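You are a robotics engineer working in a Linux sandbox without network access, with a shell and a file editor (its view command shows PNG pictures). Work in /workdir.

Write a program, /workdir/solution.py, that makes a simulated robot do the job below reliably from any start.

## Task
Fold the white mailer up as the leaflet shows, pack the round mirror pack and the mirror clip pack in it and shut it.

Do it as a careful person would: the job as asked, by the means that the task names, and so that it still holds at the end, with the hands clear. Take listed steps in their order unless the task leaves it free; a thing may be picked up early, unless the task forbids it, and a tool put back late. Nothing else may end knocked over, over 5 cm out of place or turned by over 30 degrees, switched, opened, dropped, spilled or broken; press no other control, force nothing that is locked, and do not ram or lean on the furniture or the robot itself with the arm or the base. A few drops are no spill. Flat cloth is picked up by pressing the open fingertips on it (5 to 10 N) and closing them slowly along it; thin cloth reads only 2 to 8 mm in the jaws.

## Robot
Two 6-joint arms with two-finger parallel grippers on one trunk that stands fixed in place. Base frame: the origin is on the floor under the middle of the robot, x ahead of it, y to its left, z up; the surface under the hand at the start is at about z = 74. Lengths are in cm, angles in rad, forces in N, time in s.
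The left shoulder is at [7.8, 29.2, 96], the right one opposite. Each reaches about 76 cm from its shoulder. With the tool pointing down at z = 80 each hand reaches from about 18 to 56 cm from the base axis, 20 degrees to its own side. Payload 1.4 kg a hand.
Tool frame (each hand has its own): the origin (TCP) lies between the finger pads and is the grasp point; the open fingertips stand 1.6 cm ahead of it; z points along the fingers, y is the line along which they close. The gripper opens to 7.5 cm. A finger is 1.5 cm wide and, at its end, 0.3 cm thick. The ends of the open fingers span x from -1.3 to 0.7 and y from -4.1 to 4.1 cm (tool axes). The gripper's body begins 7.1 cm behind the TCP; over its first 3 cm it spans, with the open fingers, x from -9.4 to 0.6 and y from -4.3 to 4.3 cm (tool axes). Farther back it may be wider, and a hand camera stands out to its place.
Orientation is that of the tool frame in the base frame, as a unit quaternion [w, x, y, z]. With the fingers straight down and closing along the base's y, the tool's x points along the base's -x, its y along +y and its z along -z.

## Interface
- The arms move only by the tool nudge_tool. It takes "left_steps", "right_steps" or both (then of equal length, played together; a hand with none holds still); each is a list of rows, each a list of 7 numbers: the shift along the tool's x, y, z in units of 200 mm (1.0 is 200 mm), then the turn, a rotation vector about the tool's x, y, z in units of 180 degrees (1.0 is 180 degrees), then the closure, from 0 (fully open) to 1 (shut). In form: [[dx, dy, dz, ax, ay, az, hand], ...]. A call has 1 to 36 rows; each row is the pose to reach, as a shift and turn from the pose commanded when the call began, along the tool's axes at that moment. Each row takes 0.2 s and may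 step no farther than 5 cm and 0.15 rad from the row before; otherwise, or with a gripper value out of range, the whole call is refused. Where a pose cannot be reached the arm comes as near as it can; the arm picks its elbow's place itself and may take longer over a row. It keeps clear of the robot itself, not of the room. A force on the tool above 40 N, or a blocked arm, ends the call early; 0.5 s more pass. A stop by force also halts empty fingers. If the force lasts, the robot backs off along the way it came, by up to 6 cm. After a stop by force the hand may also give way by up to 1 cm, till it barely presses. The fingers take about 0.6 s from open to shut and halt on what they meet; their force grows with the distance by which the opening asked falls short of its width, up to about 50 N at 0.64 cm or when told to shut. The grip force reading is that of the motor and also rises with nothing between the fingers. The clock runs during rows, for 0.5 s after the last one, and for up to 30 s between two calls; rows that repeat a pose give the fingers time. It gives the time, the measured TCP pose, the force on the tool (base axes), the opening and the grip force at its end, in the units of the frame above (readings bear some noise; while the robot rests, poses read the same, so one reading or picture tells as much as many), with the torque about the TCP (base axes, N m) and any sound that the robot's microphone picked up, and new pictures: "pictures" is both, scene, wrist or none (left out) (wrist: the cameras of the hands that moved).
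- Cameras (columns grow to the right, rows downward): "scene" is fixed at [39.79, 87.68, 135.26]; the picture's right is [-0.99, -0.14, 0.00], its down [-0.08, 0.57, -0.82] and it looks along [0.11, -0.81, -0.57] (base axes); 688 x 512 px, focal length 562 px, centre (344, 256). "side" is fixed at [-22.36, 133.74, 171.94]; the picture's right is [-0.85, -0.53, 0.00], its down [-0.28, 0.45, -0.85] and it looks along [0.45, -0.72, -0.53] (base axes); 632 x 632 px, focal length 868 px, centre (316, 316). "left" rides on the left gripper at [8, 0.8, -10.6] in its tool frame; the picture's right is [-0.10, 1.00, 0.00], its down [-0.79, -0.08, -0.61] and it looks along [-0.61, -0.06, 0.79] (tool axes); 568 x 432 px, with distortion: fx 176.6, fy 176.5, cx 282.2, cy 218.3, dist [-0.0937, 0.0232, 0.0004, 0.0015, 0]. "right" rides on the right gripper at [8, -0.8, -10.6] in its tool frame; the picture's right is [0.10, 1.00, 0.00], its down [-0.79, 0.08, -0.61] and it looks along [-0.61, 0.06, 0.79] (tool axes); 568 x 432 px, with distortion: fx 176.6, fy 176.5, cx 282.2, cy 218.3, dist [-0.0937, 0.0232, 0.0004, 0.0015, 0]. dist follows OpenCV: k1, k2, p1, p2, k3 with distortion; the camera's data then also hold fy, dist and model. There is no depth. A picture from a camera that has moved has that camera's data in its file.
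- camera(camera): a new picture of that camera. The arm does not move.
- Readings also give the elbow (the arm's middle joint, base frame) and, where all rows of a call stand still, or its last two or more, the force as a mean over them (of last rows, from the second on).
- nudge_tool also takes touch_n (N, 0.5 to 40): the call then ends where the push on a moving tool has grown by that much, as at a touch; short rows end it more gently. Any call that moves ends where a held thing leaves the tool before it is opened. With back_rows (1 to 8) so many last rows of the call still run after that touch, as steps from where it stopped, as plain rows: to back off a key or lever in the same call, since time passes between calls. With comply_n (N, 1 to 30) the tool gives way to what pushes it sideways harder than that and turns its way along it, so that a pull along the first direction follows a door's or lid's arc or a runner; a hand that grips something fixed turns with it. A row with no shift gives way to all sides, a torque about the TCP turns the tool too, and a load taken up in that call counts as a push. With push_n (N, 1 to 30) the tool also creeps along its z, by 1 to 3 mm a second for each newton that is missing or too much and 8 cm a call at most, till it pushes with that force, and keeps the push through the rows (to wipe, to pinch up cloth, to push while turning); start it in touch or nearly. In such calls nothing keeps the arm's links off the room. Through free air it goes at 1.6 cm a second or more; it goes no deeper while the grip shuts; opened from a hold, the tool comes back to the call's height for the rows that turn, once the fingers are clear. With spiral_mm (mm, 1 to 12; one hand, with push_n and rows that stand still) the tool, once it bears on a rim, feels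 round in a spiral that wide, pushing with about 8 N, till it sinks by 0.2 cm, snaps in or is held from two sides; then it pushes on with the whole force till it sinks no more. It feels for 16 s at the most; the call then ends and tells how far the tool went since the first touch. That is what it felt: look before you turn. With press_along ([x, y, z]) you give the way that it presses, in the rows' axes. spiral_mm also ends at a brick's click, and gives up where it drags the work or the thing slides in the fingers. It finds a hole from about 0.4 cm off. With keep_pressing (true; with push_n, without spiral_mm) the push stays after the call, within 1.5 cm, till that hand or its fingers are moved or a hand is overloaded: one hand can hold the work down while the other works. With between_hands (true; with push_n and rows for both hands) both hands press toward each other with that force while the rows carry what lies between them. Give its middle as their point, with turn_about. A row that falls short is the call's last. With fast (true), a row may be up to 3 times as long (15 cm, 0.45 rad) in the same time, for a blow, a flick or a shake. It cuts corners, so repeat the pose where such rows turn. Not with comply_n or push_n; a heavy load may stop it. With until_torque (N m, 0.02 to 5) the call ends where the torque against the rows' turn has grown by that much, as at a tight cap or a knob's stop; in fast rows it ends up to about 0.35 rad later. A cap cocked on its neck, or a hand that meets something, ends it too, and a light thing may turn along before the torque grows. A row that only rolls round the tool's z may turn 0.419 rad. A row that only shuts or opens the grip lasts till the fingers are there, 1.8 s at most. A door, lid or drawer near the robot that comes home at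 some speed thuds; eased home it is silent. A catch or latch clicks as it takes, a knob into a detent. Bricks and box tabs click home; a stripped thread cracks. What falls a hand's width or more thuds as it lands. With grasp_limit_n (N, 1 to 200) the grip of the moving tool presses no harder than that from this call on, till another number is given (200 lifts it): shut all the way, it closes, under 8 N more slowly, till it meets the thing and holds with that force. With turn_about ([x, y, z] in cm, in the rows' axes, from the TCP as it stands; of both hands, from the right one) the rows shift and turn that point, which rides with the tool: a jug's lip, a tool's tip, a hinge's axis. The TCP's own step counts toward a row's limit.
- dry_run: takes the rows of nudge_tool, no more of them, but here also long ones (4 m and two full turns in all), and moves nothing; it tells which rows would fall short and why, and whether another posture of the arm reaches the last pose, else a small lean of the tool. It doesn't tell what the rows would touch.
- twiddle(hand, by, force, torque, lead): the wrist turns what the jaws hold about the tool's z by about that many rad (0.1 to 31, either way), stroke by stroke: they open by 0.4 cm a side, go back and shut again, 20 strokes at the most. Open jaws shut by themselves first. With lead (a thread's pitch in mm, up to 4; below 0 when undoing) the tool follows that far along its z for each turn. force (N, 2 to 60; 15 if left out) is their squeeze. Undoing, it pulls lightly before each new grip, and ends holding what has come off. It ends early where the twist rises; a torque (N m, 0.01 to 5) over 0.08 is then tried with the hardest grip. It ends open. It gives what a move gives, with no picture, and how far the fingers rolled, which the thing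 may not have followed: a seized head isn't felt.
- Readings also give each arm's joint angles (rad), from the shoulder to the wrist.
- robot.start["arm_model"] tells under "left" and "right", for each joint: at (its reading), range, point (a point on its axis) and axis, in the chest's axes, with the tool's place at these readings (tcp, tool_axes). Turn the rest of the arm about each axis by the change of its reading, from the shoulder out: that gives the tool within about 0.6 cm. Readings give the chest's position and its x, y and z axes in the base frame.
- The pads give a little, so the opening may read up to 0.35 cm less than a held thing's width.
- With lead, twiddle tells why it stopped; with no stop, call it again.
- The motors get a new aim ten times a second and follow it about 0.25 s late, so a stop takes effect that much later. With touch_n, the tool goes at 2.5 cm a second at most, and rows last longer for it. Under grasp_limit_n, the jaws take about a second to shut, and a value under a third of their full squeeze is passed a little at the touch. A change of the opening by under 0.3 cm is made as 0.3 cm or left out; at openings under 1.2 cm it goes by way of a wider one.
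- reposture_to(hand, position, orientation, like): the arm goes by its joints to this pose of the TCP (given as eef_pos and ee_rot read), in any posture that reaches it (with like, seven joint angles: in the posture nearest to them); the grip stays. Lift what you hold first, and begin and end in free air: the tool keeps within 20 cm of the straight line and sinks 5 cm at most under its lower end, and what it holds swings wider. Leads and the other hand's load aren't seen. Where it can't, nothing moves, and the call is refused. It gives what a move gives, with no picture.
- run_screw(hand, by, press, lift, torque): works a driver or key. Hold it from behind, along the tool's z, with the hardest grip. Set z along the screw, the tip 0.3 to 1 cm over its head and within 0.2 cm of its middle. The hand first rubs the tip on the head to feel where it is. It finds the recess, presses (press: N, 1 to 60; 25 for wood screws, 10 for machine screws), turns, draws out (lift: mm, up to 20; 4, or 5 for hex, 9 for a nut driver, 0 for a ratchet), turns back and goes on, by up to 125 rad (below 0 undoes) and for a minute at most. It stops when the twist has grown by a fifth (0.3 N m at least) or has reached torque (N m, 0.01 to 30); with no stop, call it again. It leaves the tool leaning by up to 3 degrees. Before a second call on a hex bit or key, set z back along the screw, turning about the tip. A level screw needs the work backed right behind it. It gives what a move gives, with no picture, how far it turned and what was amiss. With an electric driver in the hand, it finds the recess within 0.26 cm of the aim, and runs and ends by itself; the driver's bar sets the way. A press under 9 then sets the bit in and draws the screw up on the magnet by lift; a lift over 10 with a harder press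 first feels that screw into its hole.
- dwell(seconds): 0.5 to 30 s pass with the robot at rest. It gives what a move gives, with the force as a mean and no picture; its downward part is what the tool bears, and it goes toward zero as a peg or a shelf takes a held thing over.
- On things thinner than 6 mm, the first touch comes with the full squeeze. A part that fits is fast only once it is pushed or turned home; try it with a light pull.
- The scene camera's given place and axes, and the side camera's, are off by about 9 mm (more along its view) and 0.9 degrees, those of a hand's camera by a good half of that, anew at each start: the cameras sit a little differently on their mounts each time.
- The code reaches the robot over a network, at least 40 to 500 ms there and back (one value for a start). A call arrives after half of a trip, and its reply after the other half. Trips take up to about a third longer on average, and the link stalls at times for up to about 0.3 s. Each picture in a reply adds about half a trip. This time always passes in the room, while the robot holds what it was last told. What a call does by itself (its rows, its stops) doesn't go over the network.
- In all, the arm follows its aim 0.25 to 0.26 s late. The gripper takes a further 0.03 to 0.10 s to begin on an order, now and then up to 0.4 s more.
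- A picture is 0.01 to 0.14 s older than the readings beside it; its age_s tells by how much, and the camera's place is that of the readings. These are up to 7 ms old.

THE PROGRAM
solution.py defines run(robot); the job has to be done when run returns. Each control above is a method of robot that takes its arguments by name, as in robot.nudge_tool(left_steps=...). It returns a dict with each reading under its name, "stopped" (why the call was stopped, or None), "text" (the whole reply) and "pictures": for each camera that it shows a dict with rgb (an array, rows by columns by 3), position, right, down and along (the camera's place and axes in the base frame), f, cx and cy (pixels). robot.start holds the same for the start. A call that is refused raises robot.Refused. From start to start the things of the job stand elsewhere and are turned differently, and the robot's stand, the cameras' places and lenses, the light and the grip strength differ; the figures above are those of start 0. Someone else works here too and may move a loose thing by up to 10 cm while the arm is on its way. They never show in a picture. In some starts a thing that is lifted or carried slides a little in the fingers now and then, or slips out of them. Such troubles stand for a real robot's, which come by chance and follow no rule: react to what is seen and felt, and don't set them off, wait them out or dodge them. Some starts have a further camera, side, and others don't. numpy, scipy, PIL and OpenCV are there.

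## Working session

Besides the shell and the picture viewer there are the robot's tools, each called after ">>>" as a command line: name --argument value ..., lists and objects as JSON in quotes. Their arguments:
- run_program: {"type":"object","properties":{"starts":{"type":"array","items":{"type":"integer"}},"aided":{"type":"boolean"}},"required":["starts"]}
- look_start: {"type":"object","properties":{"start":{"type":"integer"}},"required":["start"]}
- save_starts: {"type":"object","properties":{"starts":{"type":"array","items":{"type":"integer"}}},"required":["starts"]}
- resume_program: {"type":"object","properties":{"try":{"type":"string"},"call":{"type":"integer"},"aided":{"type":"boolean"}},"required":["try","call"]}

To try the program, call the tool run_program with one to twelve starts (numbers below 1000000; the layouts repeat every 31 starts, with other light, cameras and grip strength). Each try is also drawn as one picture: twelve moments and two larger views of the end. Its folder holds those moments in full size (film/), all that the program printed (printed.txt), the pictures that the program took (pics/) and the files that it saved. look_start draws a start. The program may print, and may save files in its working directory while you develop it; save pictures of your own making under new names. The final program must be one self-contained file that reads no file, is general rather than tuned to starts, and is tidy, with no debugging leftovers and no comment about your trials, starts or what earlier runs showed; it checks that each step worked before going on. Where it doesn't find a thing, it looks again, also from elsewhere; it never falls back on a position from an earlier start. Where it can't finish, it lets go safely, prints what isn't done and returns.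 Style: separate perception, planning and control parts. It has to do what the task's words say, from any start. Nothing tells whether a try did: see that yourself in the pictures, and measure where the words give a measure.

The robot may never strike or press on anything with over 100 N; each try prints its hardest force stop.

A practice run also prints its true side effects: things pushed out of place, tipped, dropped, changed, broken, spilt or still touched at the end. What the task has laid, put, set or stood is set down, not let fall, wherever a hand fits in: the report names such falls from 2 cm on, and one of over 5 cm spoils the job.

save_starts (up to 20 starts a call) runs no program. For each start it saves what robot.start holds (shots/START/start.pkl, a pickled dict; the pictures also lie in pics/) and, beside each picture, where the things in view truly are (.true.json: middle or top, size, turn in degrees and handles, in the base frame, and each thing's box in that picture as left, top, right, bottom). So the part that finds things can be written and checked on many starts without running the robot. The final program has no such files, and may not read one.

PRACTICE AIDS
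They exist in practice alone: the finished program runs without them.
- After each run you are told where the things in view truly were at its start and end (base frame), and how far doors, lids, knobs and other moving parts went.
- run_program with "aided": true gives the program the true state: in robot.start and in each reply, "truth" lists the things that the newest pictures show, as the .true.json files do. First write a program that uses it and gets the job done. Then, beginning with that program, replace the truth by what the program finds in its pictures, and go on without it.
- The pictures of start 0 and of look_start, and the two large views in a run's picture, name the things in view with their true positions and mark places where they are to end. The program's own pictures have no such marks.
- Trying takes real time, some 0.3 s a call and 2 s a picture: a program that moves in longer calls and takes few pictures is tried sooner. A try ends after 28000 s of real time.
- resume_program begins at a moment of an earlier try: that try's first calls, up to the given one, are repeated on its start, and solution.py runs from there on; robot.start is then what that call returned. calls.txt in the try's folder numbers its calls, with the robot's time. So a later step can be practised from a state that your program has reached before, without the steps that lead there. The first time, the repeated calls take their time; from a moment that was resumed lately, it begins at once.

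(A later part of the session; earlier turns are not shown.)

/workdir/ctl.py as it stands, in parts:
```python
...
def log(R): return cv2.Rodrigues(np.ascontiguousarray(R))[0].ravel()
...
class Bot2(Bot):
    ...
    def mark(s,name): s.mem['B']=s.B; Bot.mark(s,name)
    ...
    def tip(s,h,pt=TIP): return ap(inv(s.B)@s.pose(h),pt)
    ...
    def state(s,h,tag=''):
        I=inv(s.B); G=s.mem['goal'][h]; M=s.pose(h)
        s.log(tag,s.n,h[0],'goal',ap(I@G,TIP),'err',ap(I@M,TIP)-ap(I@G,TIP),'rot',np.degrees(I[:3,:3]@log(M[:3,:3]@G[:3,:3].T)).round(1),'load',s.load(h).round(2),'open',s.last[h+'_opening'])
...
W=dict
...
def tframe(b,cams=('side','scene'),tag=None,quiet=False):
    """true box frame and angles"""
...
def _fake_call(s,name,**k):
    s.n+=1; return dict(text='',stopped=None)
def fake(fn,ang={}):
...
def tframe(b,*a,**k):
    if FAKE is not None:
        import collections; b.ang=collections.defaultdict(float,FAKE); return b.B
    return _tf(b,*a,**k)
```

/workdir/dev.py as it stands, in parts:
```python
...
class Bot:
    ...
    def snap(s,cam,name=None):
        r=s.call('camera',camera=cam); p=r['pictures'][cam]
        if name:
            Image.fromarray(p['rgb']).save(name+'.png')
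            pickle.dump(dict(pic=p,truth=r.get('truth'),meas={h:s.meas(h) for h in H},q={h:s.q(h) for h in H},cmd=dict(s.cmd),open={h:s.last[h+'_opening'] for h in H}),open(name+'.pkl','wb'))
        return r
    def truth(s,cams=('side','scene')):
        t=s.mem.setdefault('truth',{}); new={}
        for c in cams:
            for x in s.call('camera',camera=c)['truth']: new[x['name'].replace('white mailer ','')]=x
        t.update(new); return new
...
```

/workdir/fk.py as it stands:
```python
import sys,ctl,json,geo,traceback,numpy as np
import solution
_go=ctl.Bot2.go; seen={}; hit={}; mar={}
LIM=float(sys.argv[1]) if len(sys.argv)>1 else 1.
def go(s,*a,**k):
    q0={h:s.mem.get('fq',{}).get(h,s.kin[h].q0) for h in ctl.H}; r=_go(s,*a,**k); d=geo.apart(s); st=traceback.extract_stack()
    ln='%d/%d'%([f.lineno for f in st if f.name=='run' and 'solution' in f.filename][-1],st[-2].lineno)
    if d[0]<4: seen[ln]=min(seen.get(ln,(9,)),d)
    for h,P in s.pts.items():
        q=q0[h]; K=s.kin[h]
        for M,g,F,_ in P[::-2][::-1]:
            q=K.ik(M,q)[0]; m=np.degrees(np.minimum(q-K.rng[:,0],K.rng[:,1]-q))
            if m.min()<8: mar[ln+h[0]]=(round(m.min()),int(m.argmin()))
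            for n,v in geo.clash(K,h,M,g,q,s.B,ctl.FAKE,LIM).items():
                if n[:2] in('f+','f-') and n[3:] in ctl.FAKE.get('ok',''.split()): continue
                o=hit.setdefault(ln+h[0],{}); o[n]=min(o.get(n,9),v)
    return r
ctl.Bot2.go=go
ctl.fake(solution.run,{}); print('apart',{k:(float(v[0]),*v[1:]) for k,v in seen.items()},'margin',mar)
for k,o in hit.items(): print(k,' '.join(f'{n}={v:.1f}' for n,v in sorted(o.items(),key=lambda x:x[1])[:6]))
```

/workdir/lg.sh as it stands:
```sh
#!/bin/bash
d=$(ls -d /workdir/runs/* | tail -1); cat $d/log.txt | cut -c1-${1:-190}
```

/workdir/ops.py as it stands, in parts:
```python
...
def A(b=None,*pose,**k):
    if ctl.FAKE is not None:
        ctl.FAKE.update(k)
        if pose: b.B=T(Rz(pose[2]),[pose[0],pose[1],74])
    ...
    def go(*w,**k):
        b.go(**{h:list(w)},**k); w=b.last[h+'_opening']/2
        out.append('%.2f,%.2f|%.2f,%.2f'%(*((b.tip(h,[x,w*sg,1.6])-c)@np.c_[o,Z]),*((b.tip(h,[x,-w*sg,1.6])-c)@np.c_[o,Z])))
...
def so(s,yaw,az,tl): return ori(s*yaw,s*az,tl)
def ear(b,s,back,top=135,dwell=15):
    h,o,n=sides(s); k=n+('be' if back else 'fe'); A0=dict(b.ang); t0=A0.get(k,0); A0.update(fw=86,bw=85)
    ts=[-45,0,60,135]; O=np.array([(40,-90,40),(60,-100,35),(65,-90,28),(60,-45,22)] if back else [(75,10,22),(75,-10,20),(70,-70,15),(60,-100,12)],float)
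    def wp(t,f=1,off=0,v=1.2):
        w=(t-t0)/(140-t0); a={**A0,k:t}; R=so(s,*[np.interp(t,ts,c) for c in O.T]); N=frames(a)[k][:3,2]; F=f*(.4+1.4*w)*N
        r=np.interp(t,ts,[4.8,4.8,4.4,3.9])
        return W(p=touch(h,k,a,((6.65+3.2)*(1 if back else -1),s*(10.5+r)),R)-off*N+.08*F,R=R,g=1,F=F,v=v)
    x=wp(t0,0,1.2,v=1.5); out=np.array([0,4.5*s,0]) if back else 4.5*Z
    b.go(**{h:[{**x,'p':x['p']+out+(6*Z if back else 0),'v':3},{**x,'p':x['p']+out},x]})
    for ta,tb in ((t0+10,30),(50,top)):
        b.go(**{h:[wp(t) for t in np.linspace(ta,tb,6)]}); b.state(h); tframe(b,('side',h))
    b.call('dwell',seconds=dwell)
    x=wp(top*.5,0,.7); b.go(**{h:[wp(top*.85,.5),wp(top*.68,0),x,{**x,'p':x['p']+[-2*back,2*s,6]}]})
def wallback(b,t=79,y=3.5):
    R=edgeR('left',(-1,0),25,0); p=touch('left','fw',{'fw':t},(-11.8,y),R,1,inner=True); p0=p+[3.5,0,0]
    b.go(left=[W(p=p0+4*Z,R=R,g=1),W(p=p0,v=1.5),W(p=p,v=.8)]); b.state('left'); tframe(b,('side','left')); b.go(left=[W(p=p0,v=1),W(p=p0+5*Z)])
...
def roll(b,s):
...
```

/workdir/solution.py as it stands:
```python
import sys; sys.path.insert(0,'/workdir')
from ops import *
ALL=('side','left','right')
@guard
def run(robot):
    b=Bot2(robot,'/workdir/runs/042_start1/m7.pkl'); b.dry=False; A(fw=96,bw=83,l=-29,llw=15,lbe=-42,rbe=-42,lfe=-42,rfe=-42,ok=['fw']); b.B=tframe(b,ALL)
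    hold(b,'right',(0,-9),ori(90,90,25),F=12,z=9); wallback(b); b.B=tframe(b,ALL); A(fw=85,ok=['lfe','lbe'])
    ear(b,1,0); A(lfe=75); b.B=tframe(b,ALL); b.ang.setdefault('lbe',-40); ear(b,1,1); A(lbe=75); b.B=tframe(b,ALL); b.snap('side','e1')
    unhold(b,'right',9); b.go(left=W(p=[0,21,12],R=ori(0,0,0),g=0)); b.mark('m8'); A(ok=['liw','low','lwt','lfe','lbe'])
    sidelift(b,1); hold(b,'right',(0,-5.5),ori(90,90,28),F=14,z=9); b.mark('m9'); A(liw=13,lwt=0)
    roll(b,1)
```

```bash
cd /workdir && sed -i "s/x\['p'\]+out+(6\*Z if back else 0)/x['p']+out+(np.array([-7,2*s,6]) if back else 0)/; s/\[(40,-90,40),(60,-100,35)/[(40,-80,40),(60,-90,35)/" ops.py && python3 fk.py 1
```

```text
fake ok
apart {} margin {}
8/108l body:llw=0.4
10/44l body:lfe=0.8 body:llw=0.9
10/125l body:lfe=0.8 body:llw=0.9
```

>>> resume_program --try "042_start1" --call 241 --aided true

```text
start 1: the program ran to its end; ended at 507 s after 83 calls; force stops 0; side effects: mailer is still touched; mailer left side is still touched; mailer left inner is still touched; picture: runs/043_start1/film.png
truly, at the start (base frame, cm): white mailer middle [41.9, 0.4, 74.1], turned -102.0 degrees; round mirror pack middle [47.3, 37.3, 75.0], turned 138.0 degrees; white mailer inside top [42.3, 0.3, 74.3], turned -102.0 degrees; mirror clip pack middle [47.7, -33.3, 75.0], turned -54.0 degrees; white mailer right front ear middle [29.4, -10.8, 74.1], turned to -0.0 degrees (shut 90.0, open 0.0); white mailer left front ear middle [35.0, 15.6, 74.1], turned to -0.0 degrees (shut 90.0, open 0.0); white mailer right outer wall middle [38.9, -13.5, 74.1], turned to 0.0 degrees (shut 90.0, open 0.0); white mailer right wall top middle [38.1, -17.1, 74.1], turned to 0.0 degrees (shut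 90.0, open 0.0); white mailer left wall top middle [45.6, 17.9, 74.1], turned to 0.0 degrees (shut 90.0, open 0.0); white mailer left outer wall middle [44.8, 14.3, 74.1], turned to 0.0 degrees (shut 90.0, open 0.0); white mailer right inner wall middle [37.4, -20.7, 74.1], turned to 0.0 degrees (shut 90.0, open 0.0); white mailer left inner wall middle [46.3, 21.4, 74.1], turned to 0.0 degrees (shut 90.0, open 0.0); white mailer front wall middle [32.1, 2.4, 74.1], turned to 0.0 degrees (shut 90.0, open 0.0); white mailer right back ear middle [48.7, -14.9, 74.1], turned to 0.0 degrees (shut 90.0, open 0.0); white mailer left back ear middle [54.3, 11.5, 74.1], turned to 0.0 degrees (shut 90.0, open 0.0); white mailer back wall middle [51.7, -1.7, 74.1], turned to -0.0 degrees (shut 90.0, open 0.0)
truly, at the end (base frame, cm): white mailer middle [40.5, 3.1, 74.1], turned -97.0 degrees; round mirror pack middle [47.3, 37.3, 75.0], turned 138.0 degrees; white mailer inside top [40.9, 3.1, 74.3], turned -97.0 degrees; mirror clip pack middle [47.7, -33.3, 75.0], turned -54.0 degrees; white mailer left inner wall middle [41.6, 12.4, 77.7], turned to 76.4 degrees (shut 90.0, open 0.0); white mailer left outer wall middle [41.8, 13.9, 77.5], turned to 89.1 degrees (shut 90.0, open 0.0); white mailer left wall top middle [41.7, 13.6, 80.9], turned to 88.7 degrees (shut 90.0, open 0.0); white mailer left front ear middle [37.8, 14.0, 77.6], turned to 89.5 degrees (shut 90.0, open 0.0); white mailer left back ear middle [45.7, 13.1, 77.6], turned to 89.5 degrees (shut 90.0, open 0.0); white mailer right outer wall middle [38.8, -11.0, 74.2], turned to 0.1 degrees (shut 90.0, open 0.0); white mailer front wall middle [33.6, 3.9, 77.5], turned to 84.6 degrees (shut 90.0,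 open 0.0); white mailer back wall middle [47.4, 2.3, 77.5], turned to 84.6 degrees (shut 90.0, open 0.0); white mailer right front ear middle [30.1, -8.5, 77.2], turned to -41.8 degrees (shut 90.0, open 0.0); white mailer right back ear middle [47.8, -10.6, 77.2], turned to -40.9 degrees (shut 90.0, open 0.0); white mailer right wall top middle [38.4, -14.6, 74.2], turned to -0.0 degrees (shut 90.0, open 0.0); white mailer left lid wing middle [52.3, 13.9, 86.6], turned to 14.9 degrees (shut 90.0, open 0.0)
truly, parts that move: white mailer right front ear turns from 90 (shut) to 0 (open) degrees: -0 at the start, -73.9 to -0 on the way, -41.8 at the end; white mailer left front ear turns from 90 (shut) to 0 (open) degrees: -0 at the start, -73.9 to 137.9 on the way, 89.5 at the end; white mailer right outer wall turns from 90 (shut) to 0 (open) degrees: 0 at the start, 0 to 0.2 on the way, 0.1 at the end; white mailer right wall top turns from 90 (shut) to 0 (open) degrees: 0 at the start, 0 to 0 on the way, -0 at the end; white mailer left wall top turns from 90 (shut) to 0 (open) degrees: 0 at the start, -1.5 to 89.2 on the way, 88.7 at the end; white mailer left outer wall turns from 90 (shut) to 0 (open) degrees: 0 at the start, -0.1 to 91.1 on the way, 89.1 at the end; white mailer right inner wall turns from 90 (shut) to 0 (open) degrees: 0 at the start, 0 to 0 on the way, -0 at the end; white mailer left inner wall turns from 90 (shut) to 0 (open) degrees: 0 at the start, 0 to 76.4 on the way, 76.4 at the end
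```

```bash
cd /workdir && ./lg.sh 150
```

```text
T 244 [40.5  2.9] -6.7 bw=83 fw=96 lfe=-42 l=-29 rbe=-42 rfe=-42
 246 l goal [-7.    3.5   5.33] err [0.17 0.05 0.07] rot [ 0.4 -0.2  0.2] load [-0.62  0.49 -0.8  -0.25 -0.18  0.03] open 0.0
T 248 [40.5  2.9] -6.7 bw=83 fw=84 lbe=-39 lfe=-42 rbe=-42 rfe=-42
T 252 [40.5  2.9] -6.7 bw=83 fw=84 lfe=-42 llw=15 l=-29 rbe=-42 rfe=-42
 254 l goal [-5.06 14.76  3.47] err [0.43 0.15 0.2 ] rot [ 0.4 -0.9 -0.1] load [ 0.66 -0.7  -0.96 -0.11 -0.02  0.03] open 0.0
T 256 [40.5  2.9] -6.7 bw=83 fw=93 lbe=-39 lfe=31 rbe=-42 rfe=-42
 257 l goal [-3.56  8.3   3.57] err [-0.35 -0.12 -0.05] rot [ 0.   0.5 -0.4] load [-0.55 -0.43  0.12 -0.12  0.09 -0.01] open 0.0
T 259 [40.5  2.9] -6.9 bw=83 fw=83 lbe=-39 lfe=137 rbe=-42 rfe=-42
T 264 [40.5  2.9] -6.8 bw=83 fw=83 lfe=82 llw=15 rbe=-42 rfe=-42
 266 l goal [ 5.37 14.91  3.47] err [-0.22 -0.16  0.08] rot [-0.5  0.2 -0.1] load [ 0.13 -0.18  0.23  0.05  0.19 -0.13] open 0.0
T 268 [40.5  2.9] -6.9 bw=86 lbe=32 lfe=82 llw=15 rbe=-42 rfe=-42
 269 l goal [3.87 8.06 3.61] err [ 0.52 -0.7   0.51] rot [-1.2 -1.3 -0.4] load [ 0.66  0.55 -0.28 -0.12 -0.   -0.05] open 0.0
T 271 [40.5  2.9] -6.8 bw=83 fw=83 lbe=144 lfe=82 llw=15 rbe=-42 rfe=-42
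T 276 [40.5  2.9] -6.8 bw=83 fw=83 lbe=87 lfe=82 llw=15 rbe=-41 rfe=-42
MARK m8 call 279
P 7.14,-0.33|-0.35,-0.09 6.73,-0.33|0.13,-0.11 6.52,-0.33|0.96,-0.13 5.01,3.61|0.44,0.44
T 286 [40.5  3.1] -6.9 bw=83 fw=83 lbe=87 lfe=82 liw=37 rbe=-41 rfe=-42
T 290 [40.5  3.1] -6.9 bw=83 fw=83 liw=14 l=-29 rbe=-41 rfe=-42
MARK m9 call 291
 294 l goal [-0.5  20.22  6.22] err [-0.17 -0.3  -0.07] rot [-0.4  0.2  0. ] load [ 0.73 -0.88  0.77 -0.07  0.22 -0.27] open 0.0
T 296 [40.5  3.1] -6.9 bw=83 fw=83 lbe=87 lfe=82 liw=33 low=19 lwt=10 rbe=-41 rfe=-42
 297 l goal [-0.41 17.64  7.74] err [-0.09 -0.34  0.22] rot [-1.1 -0.2 -0. ] load [ 0.98 -1.88 -0.75  0.12  0.28 -0.21] open 1.96
T 299 [40.5  3.1] -6.9 bw=83 fw=83 lbe=87 lfe=82 liw=42 llw=15 low=37 lwt=13 rbe=-41 rfe=-42
 300 l goal [-0.3  14.93  7.85] err [-0.4  -0.36 -0.27] rot [-0.6  0.5 -0.3] load [ 1.03 -0.87  0.13  0.12  0.29 -0.18] open 5.0
T 302 [40.5  3.1] -6.9 bw=83 fw=83 lbe=87 lfe=86 liw=27 llw=15 low=72 lwt=6 rbe=-41 rfe=-42
 304 l goal [-0.31 11.58  7.1 ] err [-0.44  0.18  0.01] rot [0.1 1.  0.4] load [ 1.12 -2.45 -3.1   0.12  0.14 -0.12] open 5.6
T 306 [40.5  3.1] -6.9 bw=83 fw=83 lbe=95 lfe=95 liw=35 llw=15 low=91 lwt=12 rbe=-41 rfe=-42
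 307 l goal [-0.35  9.7   5.23] err [-0.44 -0.24 -0.16] rot [-0.3  0.7 -0.3] load [ 0.94  0.06 -2.3  -0.01  0.2  -0.08] open 5.32
T 309 [40.5  3.1] -6.9 bw=83 fw=83 lbe=97 lfe=97 liw=36 llw=15 low=91 lwt=70 rbe=-41 rfe=-42
 311 l goal [-0.42  9.47  3.53] err [-0.31 -0.66  0.51] rot [-1.8  0.5 -0.2] load [ 1.36 -1.08 -4.16  0.13  0.19 -0.07] open 4.06
T 313 [40.5  3.1] -6.9 bw=84 fw=84 lbe=94 lfe=94 liw=47 llw=15 low=91 lwt=80 rbe=-41 rfe=-42
 314 l goal [-0.47 10.    2.64] err [-0.21 -0.45  0.72] rot [-1.2  0.7  0.1] load [ 0.49 -1.42 -5.13  0.   -0.18  0.  ] open 2.27
T 316 [40.5  3.1] -6.9 bw=84 fw=84 lbe=92 lfe=92 liw=73 llw=15 low=90 lwt=85 rbe=-41 rfe=-42
 318 l goal [-0.5  10.37  2.37] err [-0.16 -0.52  0.95] rot [-1.9  0.7  0.3] load [ 0.27 -2.11 -5.31  0.27 -0.31 -0.01] open 1.75
T 320 [40.5  3.1] -6.9 bw=85 fw=85 lbe=90 lfe=90 liw=76 llw=15 low=89 lwt=89 rbe=-41 rfe=-42
 320 l goal [-0.5  10.37  2.37] err [-0.16 -0.52  0.95] rot [-1.9  0.7  0.3] load [ 0.27 -2.11 -5.31  0.27 -0.31 -0.01] open 1.75
 321 l goal [-0.5  10.37  2.37] err [-0.08 -0.3   0.95] rot [-1.5  0.6  0.4] load [ 0.04 -1.16 -5.25  0.32 -0.35 -0.02] open 1.75
T 323 [40.5  3.1] -6.9 bw=85 fw=85 lbe=90 lfe=90 liw=76 llw=15 low=89 lwt=89 rbe=-41 rfe=-42
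MARK end call 324
```

```bash
cd /workdir
cat > solution.py <<'E'
import sys; sys.path.insert(0,'/workdir')
from ops import *
ALL=('side','left','right')
@guard
def run(robot):
    b=Bot2(robot,'/workdir/runs/043_start1/end.pkl'); b.dry=False; A(fw=85,bw=85,l=-29,llw=15,lbe=90,rbe=-42,lfe=90,rfe=-42,ok=['liw','low','lwt']); b.B=tframe(b,ALL)
    R=Ry(-8)@so(1,0,-90,3)
    b.go(left=W(g=.6),hold=3); b.state('left'); tframe(b,('side','left'))
    b.go(left=W(p=[-.5,9.8,.9],R=R,F=[0,0,-3],v=.6)); b.state('left'); tframe(b,('side','left'))
    b.go(left=W(p=[-.5,10.3,.9],g=1,n=6),hold=6,grasp_limit_n=30); b.state('left'); tframe(b,('side','left')); b.snap('left','a')
    b.go(left=W(g=.5),hold=3);b.go(left=W(d=[0,0,8],v=1.5)); tframe(b,ALL); b.snap('side','b'); b.snap('left','c'); b.mark('m10')
E
python3 fk.py .5
```

```text
fake ok
apart {} margin {}
10/10l f+:lfe=0.0 f+:lbe=0.0 f-:lfe=0.0 f-:lbe=0.0
```

>>> resume_program --try "043_start1" --call 324 --aided true

```text
start 1: the program ran to its end; ended at 519 s after 20 calls; force stops 0; side effects: mailer is still touched; picture: runs/044_start1/film.png
truly, at the start (base frame, cm): white mailer middle [41.9, 0.4, 74.1], turned -102.0 degrees; round mirror pack middle [47.3, 37.3, 75.0], turned 138.0 degrees; white mailer inside top [42.3, 0.3, 74.3], turned -102.0 degrees; mirror clip pack middle [47.7, -33.3, 75.0], turned -54.0 degrees; white mailer right front ear middle [29.4, -10.8, 74.1], turned to -0.0 degrees (shut 90.0, open 0.0); white mailer left front ear middle [35.0, 15.6, 74.1], turned to -0.0 degrees (shut 90.0, open 0.0); white mailer right outer wall middle [38.9, -13.5, 74.1], turned to 0.0 degrees (shut 90.0, open 0.0); white mailer right wall top middle [38.1, -17.1,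 74.1], turned to 0.0 degrees (shut 90.0, open 0.0); white mailer left wall top middle [45.6, 17.9, 74.1], turned to 0.0 degrees (shut 90.0, open 0.0); white mailer left outer wall middle [44.8, 14.3, 74.1], turned to 0.0 degrees (shut 90.0, open 0.0); white mailer right inner wall middle [37.4, -20.7, 74.1], turned to 0.0 degrees (shut 90.0, open 0.0); white mailer left inner wall middle [46.3, 21.4, 74.1], turned to 0.0 degrees (shut 90.0, open 0.0); white mailer front wall middle [32.1, 2.4, 74.1], turned to 0.0 degrees (shut 90.0, open 0.0); white mailer right back ear middle [48.7, -14.9, 74.1], turned to 0.0 degrees (shut 90.0, open 0.0); white mailer left back ear middle [54.3, 11.5, 74.1], turned to 0.0 degrees (shut 90.0, open 0.0); white mailer back wall middle [51.7, -1.7, 74.1], turned to -0.0 degrees (shut 90.0, open 0.0)
truly, at the end (base frame, cm): white mailer middle [40.5, 3.1, 74.1], turned -97.0 degrees; round mirror pack middle [47.3, 37.3, 75.0], turned 138.0 degrees; white mailer inside top [40.9, 3.1, 74.3], turned -97.0 degrees; mirror clip pack middle [47.7, -33.3, 75.0], turned -54.0 degrees; white mailer left wall top middle [41.8, 13.5, 81.0], turned to 69.3 degrees (shut 90.0, open 0.0); white mailer left inner wall middle [41.7, 13.2, 77.8], turned to 109.3 degrees (shut 90.0, open 0.0); white mailer left outer wall middle [41.8, 13.9, 77.5], turned to 89.9 degrees (shut 90.0, open 0.0); white mailer right outer wall middle [38.8, -11.0, 74.2], turned to 0.1 degrees (shut 90.0, open 0.0); white mailer left front ear middle [37.8, 14.0, 77.6], turned to 89.6 degrees (shut 90.0, open 0.0); white mailer left back ear middle [45.7, 13.1, 77.6], turned to 89.6 degrees (shut 90.0, open 0.0); white mailer front wall middle [33.6, 3.9, 77.5],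 turned to 84.6 degrees (shut 90.0, open 0.0); white mailer back wall middle [47.4, 2.3, 77.5], turned to 84.6 degrees (shut 90.0, open 0.0); white mailer right front ear middle [30.1, -8.5, 77.2], turned to -41.8 degrees (shut 90.0, open 0.0); white mailer right back ear middle [47.8, -10.6, 77.2], turned to -40.9 degrees (shut 90.0, open 0.0); white mailer right wall top middle [38.4, -14.6, 74.2], turned to -0.0 degrees (shut 90.0, open 0.0); white mailer left lid wing middle [52.4, 13.9, 86.6], turned to 14.9 degrees (shut 90.0, open 0.0)
truly, parts that move: white mailer right front ear turns from 90 (shut) to 0 (open) degrees: -0 at the start, -42 to -0 on the way, -41.8 at the end; white mailer left front ear turns from 90 (shut) to 0 (open) degrees: -0 at the start, -42 to 137.9 on the way, 89.6 at the end; white mailer right outer wall turns from 90 (shut) to 0 (open) degrees: 0 at the start, 0 to 0.2 on the way, 0.1 at the end; white mailer right wall top turns from 90 (shut) to 0 (open) degrees: 0 at the start, 0 to 0 on the way, -0 at the end; white mailer left wall top turns from 90 (shut) to 0 (open) degrees: 0 at the start, -1.5 to 89.2 on the way, 69.3 at the end; white mailer left outer wall turns from 90 (shut) to 0 (open) degrees: 0 at the start, -0.1 to 91.1 on the way, 89.9 at the end; white mailer right inner wall turns from 90 (shut) to 0 (open) degrees: 0 at the start, 0 to 0 on the way, -0 at the end; white mailer left inner wall turns from 90 (shut) to 0 (open) degrees: 0 at the start, 0 to 109.9 on the way, 109.3 at the end
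```

```bash
cd /workdir && ./lg.sh 150
```

```text
T 327 [40.5  3.1] -6.9 bw=85 fw=85 lbe=90 lfe=90 liw=76 llw=15 low=89 lwt=89 rbe=-41 rfe=-42
 328 l goal [-0.5  10.37  2.37] err [-0.02 -0.25  0.69] rot [-1.4  0.5  0.3] load [-0.38 -1.16 -3.82  0.33 -0.37  0.01] open 3.04
T 330 [40.5  3.1] -6.9 bw=85 fw=85 lbe=89 lfe=89 liw=71 llw=15 low=89 lwt=88 rbe=-41 rfe=-42
 331 l goal [-0.5  9.8  0.9] err [-0.42 -0.41 -0.51] rot [-0.8  0.4 -0.1] load [ 1.1   0.95  0.19  0.08  0.37 -0.04] open 3.04
T 333 [40.5  3.1] -6.9 bw=85 fw=85 lbe=89 lfe=89 liw=73 low=89 lwt=89 rbe=-41 rfe=-42
 334 l goal [-0.5 10.3  0.9] err [-0.3   0.13 -0.44] rot [0.6 0.3 0.2] load [ 0.79  0.43  2.35 -0.1   0.29 -0.06] open 0.88
T 336 [40.5  3.1] -6.9 bw=85 fw=85 lbe=90 lfe=90 liw=110 low=90 lwt=70 rbe=-41 rfe=-42
T 342 [40.5  3.1] -6.9 bw=85 fw=85 lbe=90 lfe=90 liw=109 llw=15 low=90 lwt=69 rbe=-41 rfe=-42
MARK m10 call 344
MARK end call 344
```

```bash
cd /workdir && grep -n -i "click\|sound" runs/044_start1/calls.txt runs/044_start1/printed.txt | head; python3 - <<'E'
from PIL import Image
a=Image.open('/workdir/runs/044_start1/b.png').crop((170,250,400,450)).resize((621,540),Image.LANCZOS)
c=Image.open('/workdir/runs/044_start1/c.png').resize((710,540),Image.LANCZOS)
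W=Image.new('RGB',(1331,540)); W.paste(a,(0,0)); W.paste(c,(621,0)); W.save('/workdir/v/m.png')
E
```

```text
(no output)
```

View /workdir/v/m.png

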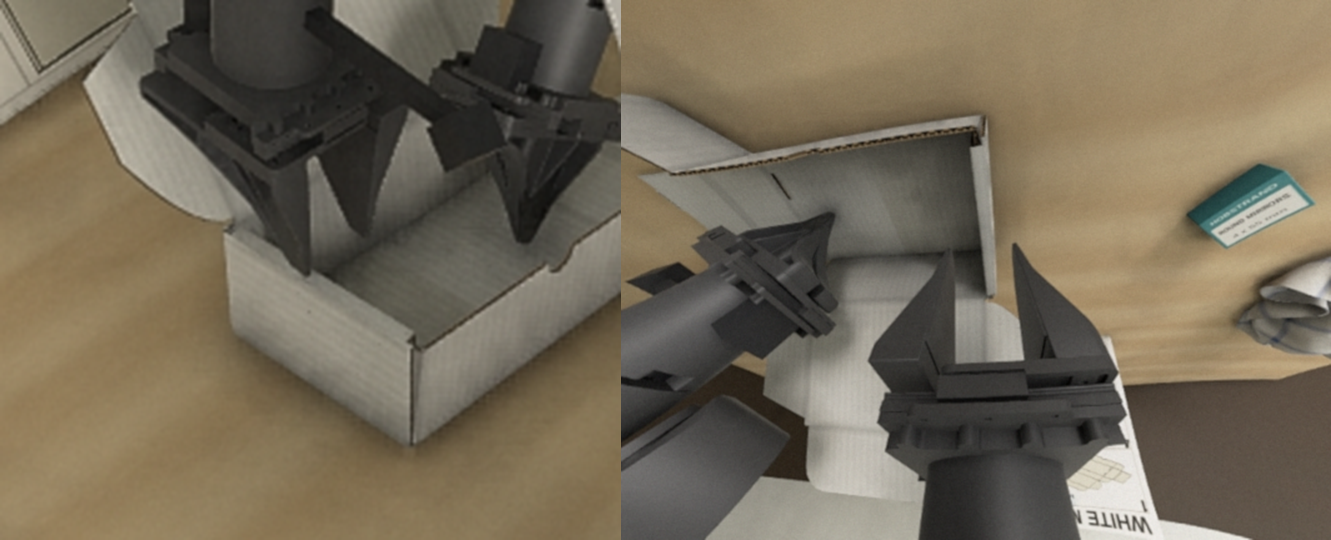

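```bash
cd /workdir && cat > solution.py <<'E'
import sys; sys.path.insert(0,'/workdir')
from ops import *
ALL=('side','left','right')
def show(b):
    t=b.truth(('side','left')); b.log({k[5:]:(t[k]['now'],t[k]['centre'][2]) for k in t if k.startswith('left') and 'wall' in k})
@guard
def run(robot):
    b=Bot2(robot,'/workdir/runs/044_start1/m10.pkl'); b.dry=False; A(fw=85,bw=85,l=-29,llw=15,lbe=90,rbe=-42,lfe=90,rfe=-42,ok=['liw','low','lwt']); b.B=tframe(b,ALL)
    R=Ry(-8)@so(1,0,-90,3)
    b.go(left=[W(p=[0,10.4,9],g=1,R=R),W(p=[0,10.4,7.3],v=.5),W(F=[0,0,-5],v=.5)]); b.state('left'); show(b)
    r=b.go(left=W(F=[0,0,-14],v=.5)); b.state('left'); show(b); b.log(r['text'][-400:],list(r))
    b.go(left=[W(F=[0,0,0]),W(p=[0,10.4,9]),W(g=.6)]); show(b)
    b.go(left=W(p=[0,10.5,1.2],v=1)); b.go(left=W(g=1,n=4),hold=6,grasp_limit_n=200); b.state('left'); show(b)
    b.go(left=W(g=.5),hold=3);b.go(left=W(d=[0,0,8],v=1.5)); show(b); b.snap('left','c'); b.mark('m10')
E
python3 fk.py .5
```

```text
Traceback (most recent call last):
  File "/workdir/fk.py", line 19, in <module>
    ctl.fake(solution.run,{}); print('apart',{k:(float(v[0]),*v[1:]) for k,v in seen.items()},'margin',mar)
    ~~~~~~~~^^^^^^^^^^^^^^^^^
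  File "/workdir/ctl.py", line 181, in fake
    try: fn(Fake()); print("fake ok")
         ~~^^^^^^^^
  File "/workdir/ops.py", line 10, in run
    try: f(robot)
         ~^^^^^^^
  File "/workdir/solution.py", line 10, in run
    b.go(left=[W(p=[0,10.4,9],g=1,R=R),W(p=[0,10.4,7.3],v=.5),W(F=[0,0,-5],v=.5)]); b.state('left'); show(b)
                                                                                                     ~~~~^^^
  File "/workdir/solution.py", line 5, in show
    t=b.truth(('side','left')); b.log({k[5:]:(t[k]['now'],t[k]['centre'][2]) for k in t if k.startswith('left') and 'wall' in k})
  File "/workdir/dev.py", line 131, in truth
    for x in s.call('camera',camera=c)['truth']: new[x['name'].replace('white mailer ','')]=x
             ~~~~~~~~~~~~~~~~~~~~~~~~~^^^^^^^^^
KeyError: 'truth'
```

```bash
cd /workdir && sed -i "s/return dict(text='',stopped=None)/return dict(text='',stopped=None,truth=[])/" ctl.py && python3 fk.py .5
```

```text
fake ok
apart {} margin {}
13/13l f-:lfe=0.0 f-:lbe=0.0 f+:lfe=0.0 f+:lbe=0.0 body:llw=0.5
14/14l body:llw=0.5
```

>>> resume_program --try "044_start1" --call 344 --aided true

```text
start 1: the program ran to its end; ended at 537 s after 21 calls; force stops 0; side effects: mailer is still touched; picture: runs/045_start1/film.png
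truly, at the start (base frame, cm): white mailer middle [41.9, 0.4, 74.1], turned -102.0 degrees; round mirror pack middle [47.3, 37.3, 75.0], turned 138.0 degrees; white mailer inside top [42.3, 0.3, 74.3], turned -102.0 degrees; mirror clip pack middle [47.7, -33.3, 75.0], turned -54.0 degrees; white mailer right front ear middle [29.4, -10.8, 74.1], turned to -0.0 degrees (shut 90.0, open 0.0); white mailer left front ear middle [35.0, 15.6, 74.1], turned to -0.0 degrees (shut 90.0, open 0.0); white mailer right outer wall middle [38.9, -13.5, 74.1], turned to 0.0 degrees (shut 90.0, open 0.0); white mailer right wall top middle [38.1, -17.1, 74.1], turned to 0.0 degrees (shut 90.0, open 0.0); white mailer left wall top middle [45.6, 17.9, 74.1], turned to 0.0 degrees (shut 90.0, open 0.0); white mailer left outer wall middle [44.8, 14.3, 74.1], turned to 0.0 degrees (shut 90.0, open 0.0); white mailer right inner wall middle [37.4, -20.7, 74.1], turned to 0.0 degrees (shut 90.0, open 0.0); white mailer left inner wall middle [46.3, 21.4, 74.1], turned to 0.0 degrees (shut 90.0, open 0.0); white mailer front wall middle [32.1, 2.4, 74.1], turned to 0.0 degrees (shut 90.0, open 0.0); white mailer right back ear middle [48.7, -14.9, 74.1], turned to 0.0 degrees (shut 90.0, open 0.0); white mailer left back ear middle [54.3, 11.5, 74.1], turned to 0.0 degrees (shut 90.0, open 0.0); white mailer back wall middle [51.7, -1.7, 74.1], turned to -0.0 degrees (shut 90.0, open 0.0)
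truly, at the end (base frame, cm): white mailer middle [40.5, 3.1, 74.1], turned -97.0 degrees; round mirror pack middle [47.3, 37.3, 75.0], turned 138.0 degrees; white mailer inside top [40.9, 3.1, 74.3], turned -97.0 degrees; mirror clip pack middle [47.7, -33.3, 75.0], turned -54.0 degrees; white mailer left inner wall middle [41.9, 14.8, 80.9], turned to 63.8 degrees (shut 90.0, open 0.0); white mailer left wall top middle [42.3, 18.1, 79.7], turned to 49.5 degrees (shut 90.0, open 0.0); white mailer right outer wall middle [38.8, -11.0, 74.2], turned to 0.1 degrees (shut 90.0, open 0.0); white mailer left front ear middle [37.9, 14.4, 77.6], turned to 82.8 degrees (shut 90.0, open 0.0); white mailer left back ear middle [45.8, 13.3, 77.7], turned to 86.0 degrees (shut 90.0, open 0.0); white mailer left outer wall middle [42.1, 16.0, 76.8], turned to 50.6 degrees (shut 90.0, open 0.0); white mailer front wall middle [33.6, 4.0, 77.5], turned to 84.6 degrees (shut 90.0, open 0.0); white mailer back wall middle [47.5, 2.3, 77.5], turned to 83.7 degrees (shut 90.0, open 0.0); white mailer right front ear middle [30.1, -8.4, 77.2], turned to -41.8 degrees (shut 90.0, open 0.0); white mailer right back ear middle [47.9, -10.6, 77.1], turned to -40.9 degrees (shut 90.0, open 0.0); white mailer right wall top middle [38.3, -14.6, 74.2], turned to -0.0 degrees (shut 90.0, open 0.0); white mailer left lid wing middle [52.6, 13.9, 86.6], turned to 14.2 degrees (shut 90.0, open 0.0)
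truly, parts that move: white mailer right front ear turns from 90 (shut) to 0 (open) degrees: -0 at the start, -41.8 to -0 on the way, -41.8 at the end; white mailer left front ear turns from 90 (shut) to 0 (open) degrees: -0 at the start, -0 to 89.6 on the way, 82.8 at the end; white mailer right outer wall turns from 90 (shut) to 0 (open) degrees: 0 at the start, 0 to 0.1 on the way, 0.1 at the end; white mailer right wall top turns from 90 (shut) to 0 (open) degrees: 0 at the start, 0 to 0 on the way, -0 at the end; white mailer left wall top turns from 90 (shut) to 0 (open) degrees: 0 at the start, 0 to 89 on the way, 49.5 at the end; white mailer left outer wall turns from 90 (shut) to 0 (open) degrees: 0 at the start, 0 to 90 on the way, 50.6 at the end; white mailer right inner wall turns from 90 (shut) to 0 (open) degrees: 0 at the start, 0 to 0 on the way, -0 at the end; white mailer left inner wall turns from 90 (shut) to 0 (open) degrees: 0 at the start, 0 to 112.2 on the way, 63.8 at the end
```

```bash
cd /workdir && ./lg.sh 400
```

```text
T 347 [40.5  3.1] -6.9 bw=85 fw=85 lbe=90 lfe=90 liw=109 llw=15 low=90 lwt=69 rbe=-41 rfe=-42
 348 l goal [-0.  10.4  7.3] err [-0.28 -0.12 -0.22] rot [-0.1  0.5 -0.3] load [ 0.43  0.45 -3.87 -0.03  0.1   0.02] open 0.0
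{'wall top': (69.4, 81.0), 'inner wall': (109.2, 77.8), 'outer wall': (89.9, 77.5)}
 351 l goal [-0.  10.4  7.3] err [-0.33 -0.1  -0.38] rot [-0.5  0.8 -0.2] load [ -0.07  -0.21 -12.07   0.16   0.01   0.04] open 0.0
{'wall top': (69.5, 81.0), 'inner wall': (109.1, 77.8), 'outer wall': (89.9, 77.5)}
3]
right_wrist_force: [0.1, -0.8, 19.9]
right_ft_torque: [0.07, 0.05, 0.02]
right_opening: 0.0
right_grasp_force: 44.5
right_joint angles: [0.609, 0.696, 0.0, 1.833, 0.291, 1.239, -0.728]
right_elbow: [21.5, -19.1, 116.21]
left joints allow a turn about the tool's z of: [2.443, -1.745]
chest position: [-0.03, -0.0, 96.0]
chest axes: [[1.0, 0.0, 0.0004], [0.0, 1.0, 0.0001], [-0.0004, -0.0001, 1.0]] ['stopped', 'text', 't', 'left_eef_pos', 'left_ee_rot', 'left_wrist_force', 'left_ft_torque', 'left_opening', 'left_grasp_force', 'left_joint angles', 'left_elbow', 'right_eef_pos', 'right_ee_rot', 'right_wrist_force', 'right_ft_torque', 'right_opening', 'right_grasp_force', 'right_joint angles', 'right_elbow', "left joi
{'wall top': (69.4, 81.0), 'inner wall': (109.2, 77.8), 'outer wall': (89.9, 77.5)}
 358 l goal [-0.  10.5  1.2] err [-0.23 -0.04  0.08] rot [-0.1  0.4  0. ] load [ 0.53 -0.02 -0.56  0.03  0.04 -0.02] open 0.88
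{'outer wall': (90.0, 77.5), 'inner wall': (112.2, 77.8), 'wall top': (67.8, 81.0)}
{'inner wall': (63.8, 80.9), 'wall top': (49.5, 79.7), 'outer wall': (50.6, 76.8)}
MARK m10 call 365
MARK end call 365
```

```bash
cd /workdir && cat > solution.py <<'E'
import sys; sys.path.insert(0,'/workdir')
from ops import *
ALL=('side','left','right')
def show(b,tag=''):
    t=b.truth(('side','left')); b.log(tag,[t[k]['now'] for k in ('left outer wall','left wall top','left inner wall') if k in t],b.last['left_grasp_force'])
@guard
def run(robot):
    b=Bot2(robot,'/workdir/runs/043_start1/end.pkl'); b.dry=False; A(fw=85,bw=85,l=-29,llw=15,lbe=90,rbe=-42,lfe=90,rfe=-42,ok=['liw','low','lwt','lfe','lbe']); b.B=tframe(b,ALL)
    R=Ry(-8)@so(1,0,-90,3)
    b.go(left=W(g=.6),hold=3)
    b.go(left=W(p=[-.3,10.1,1.4],R=R,v=.6)); b.state('left'); show(b)
    b.go(left=W(p=[-.3,10.45,1.4],g=1,n=6),hold=6,grasp_limit_n=30); b.state('left'); show(b,'pinch')
    b.go(left=W(F=[0,0,-10],v=1),hold=3); b.state('left'); show(b,'push')
    b.go(left=W(F=[0,0,-10],v=1),hold=5,grasp_limit_n=7); b.state('left'); show(b,'light')
    b.go(left=W(p=[-.3,10.45,.3],F=[0,0,-18],v=1),hold=5); b.state('left'); show(b,'down')
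    b.go(left=W(F=[0,0,0],v=1)); b.go(left=W(g=.5),hold=3);b.go(left=W(d=[0,0,8],v=1.5)); show(b); b.snap('left','c'); b.mark('m10')
E
python3 fk.py .5
```

```text
fake ok
apart {} margin {}
```

>>> resume_program --try "043_start1" --call 324 --aided true

```text
start 1: the program ran to its end; ended at 520 s after 17 calls; force stops 1, the hardest at 40 N; side effects: mailer is still touched; mailer left side is still touched; mailer left inner is still touched; mailer left dust is still touched; picture: runs/046_start1/film.png
truly, at the start (base frame, cm): white mailer middle [41.9, 0.4, 74.1], turned -102.0 degrees; round mirror pack middle [47.3, 37.3, 75.0], turned 138.0 degrees; white mailer inside top [42.3, 0.3, 74.3], turned -102.0 degrees; mirror clip pack middle [47.7, -33.3, 75.0], turned -54.0 degrees; white mailer right front ear middle [29.4, -10.8, 74.1], turned to -0.0 degrees (shut 90.0, open 0.0); white mailer left front ear middle [35.0, 15.6, 74.1], turned to -0.0 degrees (shut 90.0, open 0.0); white mailer right outer wall middle [38.9, -13.5, 74.1], turned to 0.0 degrees (shut 90.0, open 0.0); white mailer right wall top middle [38.1, -17.1, 74.1], turned to 0.0 degrees (shut 90.0, open 0.0); white mailer left wall top middle [45.6, 17.9, 74.1], turned to 0.0 degrees (shut 90.0, open 0.0); white mailer left outer wall middle [44.8, 14.3, 74.1], turned to 0.0 degrees (shut 90.0, open 0.0); white mailer right inner wall middle [37.4, -20.7, 74.1], turned to 0.0 degrees (shut 90.0, open 0.0); white mailer left inner wall middle [46.3, 21.4, 74.1], turned to 0.0 degrees (shut 90.0, open 0.0); white mailer front wall middle [32.1, 2.4, 74.1], turned to 0.0 degrees (shut 90.0, open 0.0); white mailer right back ear middle [48.7, -14.9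, 74.1], turned to 0.0 degrees (shut 90.0, open 0.0); white mailer left back ear middle [54.3, 11.5, 74.1], turned to 0.0 degrees (shut 90.0, open 0.0); white mailer back wall middle [51.7, -1.7, 74.1], turned to -0.0 degrees (shut 90.0, open 0.0)
truly, at the end (base frame, cm): white mailer middle [40.5, 3.1, 74.1], turned -97.0 degrees; round mirror pack middle [47.3, 37.3, 75.0], turned 138.0 degrees; white mailer inside top [40.9, 3.1, 74.3], turned -97.0 degrees; mirror clip pack middle [47.7, -33.3, 75.0], turned -54.0 degrees; white mailer left outer wall middle [41.8, 13.9, 77.5], turned to 89.9 degrees (shut 90.0, open 0.0); white mailer left inner wall middle [41.7, 13.2, 77.8], turned to 109.4 degrees (shut 90.0, open 0.0); white mailer left front ear middle [37.8, 14.0, 77.6], turned to 89.6 degrees (shut 90.0, open 0.0); white mailer left back ear middle [45.7, 13.1, 77.7], turned to 89.6 degrees (shut 90.0, open 0.0); white mailer left wall top middle [41.7, 13.6, 81.0], turned to 69.3 degrees (shut 90.0, open 0.0); white mailer right outer wall middle [38.8, -11.0, 74.2], turned to 0.1 degrees (shut 90.0, open 0.0); white mailer front wall middle [33.6, 3.9, 77.5], turned to 84.7 degrees (shut 90.0, open 0.0); white mailer back wall middle [47.5, 2.3, 77.5], turned to 83.5 degrees (shut 90.0, open 0.0); white mailer right front ear middle [30.1, -8.5, 77.2], turned to -41.8 degrees (shut 90.0, open 0.0); white mailer right back ear middle [47.9, -10.6, 77.1], turned to -40.9 degrees (shut 90.0, open 0.0); white mailer right wall top middle [38.4, -14.6, 74.2], turned to -0.0 degrees (shut 90.0, open 0.0); white mailer right inner wall middle [37.9, -18.2, 74.2], turned to -0.0 degrees (shut 90.0, open 0.0)
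truly, parts that move: white mailer right front ear turns from 90 (shut) to 0 (open) degrees: -0 at the start, -41.8 to -0 on the way, -41.8 at the end; white mailer left front ear turns from 90 (shut) to 0 (open) degrees: -0 at the start, -0 to 89.6 on the way, 89.6 at the end; white mailer right outer wall turns from 90 (shut) to 0 (open) degrees: 0 at the start, 0 to 0.1 on the way, 0.1 at the end; white mailer right wall top turns from 90 (shut) to 0 (open) degrees: 0 at the start, 0 to 0 on the way, -0 at the end; white mailer left wall top turns from 90 (shut) to 0 (open) degrees: 0 at the start, 0 to 88.8 on the way, 69.3 at the end; white mailer left outer wall turns from 90 (shut) to 0 (open) degrees: 0 at the start, 0 to 89.9 on the way, 89.9 at the end; white mailer right inner wall turns from 90 (shut) to 0 (open) degrees: 0 at the start, 0 to 0 on the way, -0 at the end; white mailer left inner wall turns from 90 (shut) to 0 (open) degrees: 0 at the start, 0 to 109.4 on the way, 109.4 at the end
stopped [15, 106]
```

```bash
cd /workdir && ./lg.sh 200
```

```text
T 327 [40.5  3.1] -6.9 bw=85 fw=85 lbe=90 lfe=90 liw=76 llw=15 low=89 lwt=89 rbe=-41 rfe=-42
 329 l goal [-0.3 10.1  1.4] err [ 0.21 -0.71  0.52] rot [-1.2 -0.4 -0.3] load [ 0.09  1.5  -2.33 -0.16 -0.1  -0.01] open 3.04
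 [88.8, 88.1, 69.2] 0.8
 332 l goal [-0.3  10.45  1.4 ] err [ 0.25 -0.2   0.54] rot [-1.2 -0.5  0.2] load [ 0.53 -1.26 -2.18  0.39  0.1  -0.  ] open 1.23
pinch [89.7, 70.1, 105.9] 26.0
 335 l goal [-0.3  10.45  1.4 ] err [ 0.13 -0.09  0.29] rot [-0.9 -0.3  0.2] load [  0.48  -1.21 -10.9    0.33   0.11  -0.  ] open 1.05
push [89.8, 69.6, 108.9] 27.6
 338 l goal [-0.3  10.45  1.4 ] err [ 0.11 -0.09  0.1 ] rot [-0.9 -0.1  0.1] load [-0.03 -1.11 -9.96  0.33  0.02  0.02] open 1.08
light [89.9, 69.5, 109.1] 8.6
  STOP 341 stopped in row 6 (left hand): the force on the tool passed its limit at 40 N (the readings are from after the stop); the commanded pose is now the mea
MARK end call 341
```

```bash
cd /workdir && cat > solution.py <<'E'
import sys; sys.path.insert(0,'/workdir')
from ops import *
ALL=('side','left','right')
def show(b,tag=''):
    t=b.truth(('side','left')); b.log(tag,[t[k]['now'] for k in ('left outer wall','left wall top','left inner wall') if k in t],b.last['left_grasp_force'],b.last['left_opening'],b.tip('left'))
@guard
def run(robot):
    b=Bot2(robot,'/workdir/runs/043_start1/end.pkl'); b.dry=False; A(fw=85,bw=85,l=-29,llw=15,lbe=90,rbe=-42,lfe=90,rfe=-42,ok=['liw','low','lwt','lfe','lbe']); b.B=tframe(b,ALL)
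    R=Ry(-8)@so(1,0,-90,2)
    b.go(left=W(g=.55),hold=3)
    b.go(left=W(p=[-.3,10.1,.8],R=R,v=.6)); show(b)
    b.go(left=W(p=[-.3,10.5,.8],g=1,n=6),hold=6,grasp_limit_n=200); show(b,'pinch')
    b.go(left=W(F=[0,0,0],v=1),hold=8,grasp_limit_n=7); show(b,'light')
    b.go(left=W(F=[0,0,-10],v=1),hold=5); show(b,'push')
    b.go(left=W(F=[0,0,-10],v=1),hold=8,grasp_limit_n=4); show(b,'lighter')
    b.go(left=W(F=[0,0,-18],v=1),hold=5); show(b,'down')
    b.go(left=W(F=[0,0,0],v=1)); b.go(left=W(g=.5),hold=3);b.go(left=W(d=[0,0,8],v=1.5)); show(b); b.snap('left','c'); b.mark('m10')
E
python3 fk.py .5
```

```text
fake ok
apart {} margin {}
```

>>> resume_program --try "043_start1" --call 324 --aided true

```text
start 1: the program ran to its end; ended at 530 s after 28 calls; force stops 0; side effects: mailer is still touched; picture: runs/047_start1/film.png
truly, at the start (base frame, cm): white mailer middle [41.9, 0.4, 74.1], turned -102.0 degrees; round mirror pack middle [47.3, 37.3, 75.0], turned 138.0 degrees; white mailer inside top [42.3, 0.3, 74.3], turned -102.0 degrees; mirror clip pack middle [47.7, -33.3, 75.0], turned -54.0 degrees; white mailer right front ear middle [29.4, -10.8, 74.1], turned to -0.0 degrees (shut 90.0, open 0.0); white mailer left front ear middle [35.0, 15.6, 74.1], turned to -0.0 degrees (shut 90.0, open 0.0); white mailer right outer wall middle [38.9, -13.5, 74.1], turned to 0.0 degrees (shut 90.0, open 0.0); white mailer right wall top middle [38.1, -17.1, 74.1], turned to 0.0 degrees (shut 90.0, open 0.0); white mailer left wall top middle [45.6, 17.9, 74.1], turned to 0.0 degrees (shut 90.0, open 0.0); white mailer left outer wall middle [44.8, 14.3, 74.1], turned to 0.0 degrees (shut 90.0, open 0.0); white mailer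 right inner wall middle [37.4, -20.7, 74.1], turned to 0.0 degrees (shut 90.0, open 0.0); white mailer left inner wall middle [46.3, 21.4, 74.1], turned to 0.0 degrees (shut 90.0, open 0.0); white mailer front wall middle [32.1, 2.4, 74.1], turned to 0.0 degrees (shut 90.0, open 0.0); white mailer right back ear middle [48.7, -14.9, 74.1], turned to 0.0 degrees (shut 90.0, open 0.0); white mailer left back ear middle [54.3, 11.5, 74.1], turned to 0.0 degrees (shut 90.0, open 0.0); white mailer back wall middle [51.7, -1.7, 74.1], turned to -0.0 degrees (shut 90.0, open 0.0)
truly, at the end (base frame, cm): white mailer middle [40.5, 3.1, 74.1], turned -97.0 degrees; round mirror pack middle [47.3, 37.3, 75.0], turned 138.0 degrees; white mailer inside top [40.9, 3.1, 74.3], turned -97.0 degrees; mirror clip pack middle [47.7, -33.3, 75.0], turned -54.0 degrees; white mailer left wall top middle [41.8, 13.6, 80.9], turned to 79.0 degrees (shut 90.0, open 0.0); white mailer left inner wall middle [41.7, 13.2, 77.7], turned to 100.2 degrees (shut 90.0, open 0.0); white mailer left outer wall middle [41.8, 13.9, 77.5], turned to 89.6 degrees (shut 90.0, open 0.0); white mailer left front ear middle [37.8, 14.0, 77.6], turned to 89.6 degrees (shut 90.0, open 0.0); white mailer right outer wall middle [38.8, -11.0, 74.2], turned to 0.1 degrees (shut 90.0, open 0.0); white mailer left back ear middle [45.7, 13.1, 77.7], turned to 89.6 degrees (shut 90.0, open 0.0); white mailer front wall middle [33.6, 3.9, 77.5], turned to 84.6 degrees (shut 90.0, open 0.0); white mailer back wall middle [47.5, 2.3, 77.5], turned to 84.0 degrees (shut 90.0, open 0.0); white mailer right front ear middle [30.1, -8.4, 77.2], turned to -41.8 degrees (shut 90.0, open 0.0); white mailer right back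 ear middle [47.8, -10.6, 77.1], turned to -40.9 degrees (shut 90.0, open 0.0); white mailer right wall top middle [38.3, -14.6, 74.2], turned to -0.0 degrees (shut 90.0, open 0.0); white mailer left lid wing middle [52.6, 13.9, 86.5], turned to 14.8 degrees (shut 90.0, open 0.0)
truly, parts that move: white mailer right front ear turns from 90 (shut) to 0 (open) degrees: -0 at the start, -41.8 to -0 on the way, -41.8 at the end; white mailer left front ear turns from 90 (shut) to 0 (open) degrees: -0 at the start, -0 to 89.6 on the way, 89.6 at the end; white mailer right outer wall turns from 90 (shut) to 0 (open) degrees: 0 at the start, 0 to 0.1 on the way, 0.1 at the end; white mailer right wall top turns from 90 (shut) to 0 (open) degrees: 0 at the start, 0 to 0 on the way, -0 at the end; white mailer left wall top turns from 90 (shut) to 0 (open) degrees: 0 at the start, 0 to 88.8 on the way, 79 at the end; white mailer left outer wall turns from 90 (shut) to 0 (open) degrees: 0 at the start, 0 to 89.9 on the way, 89.6 at the end; white mailer right inner wall turns from 90 (shut) to 0 (open) degrees: 0 at the start, 0 to 0 on the way, -0 at the end; white mailer left inner wall turns from 90 (shut) to 0 (open) degrees: 0 at the start, 0 to 109.5 on the way, 100.2 at the end
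```

```bash
cd /workdir && ./lg.sh 200
```

```text
T 327 [40.5  3.1] -6.9 bw=85 fw=85 lbe=90 lfe=90 liw=76 llw=15 low=89 lwt=89 rbe=-41 rfe=-42
 [88.9, 88.5, 70.9] 0.9 3.36 [-0.16  9.48  1.29]
pinch [89.9, 70.6, 109.5] 58.3 0.88 [-0.05 10.45  1.31]
light [89.9, 70.6, 109.5] 10.1 0.94 [-0.05 10.43  1.3 ]
push [89.8, 76.2, 104.1] 9.8 0.94 [-0.19 10.44  1.03]
lighter [89.7, 79.7, 100.6] 5.4 0.98 [-0.25 10.44  0.38]
down [89.7, 80.1, 100.2] 4.2 0.98 [-0.36 10.43  0.09]
 [89.6, 79.0, 100.2] 0.0 3.78 [-0.22 10.52  8.99]
MARK m10 call 352
MARK end call 352
```

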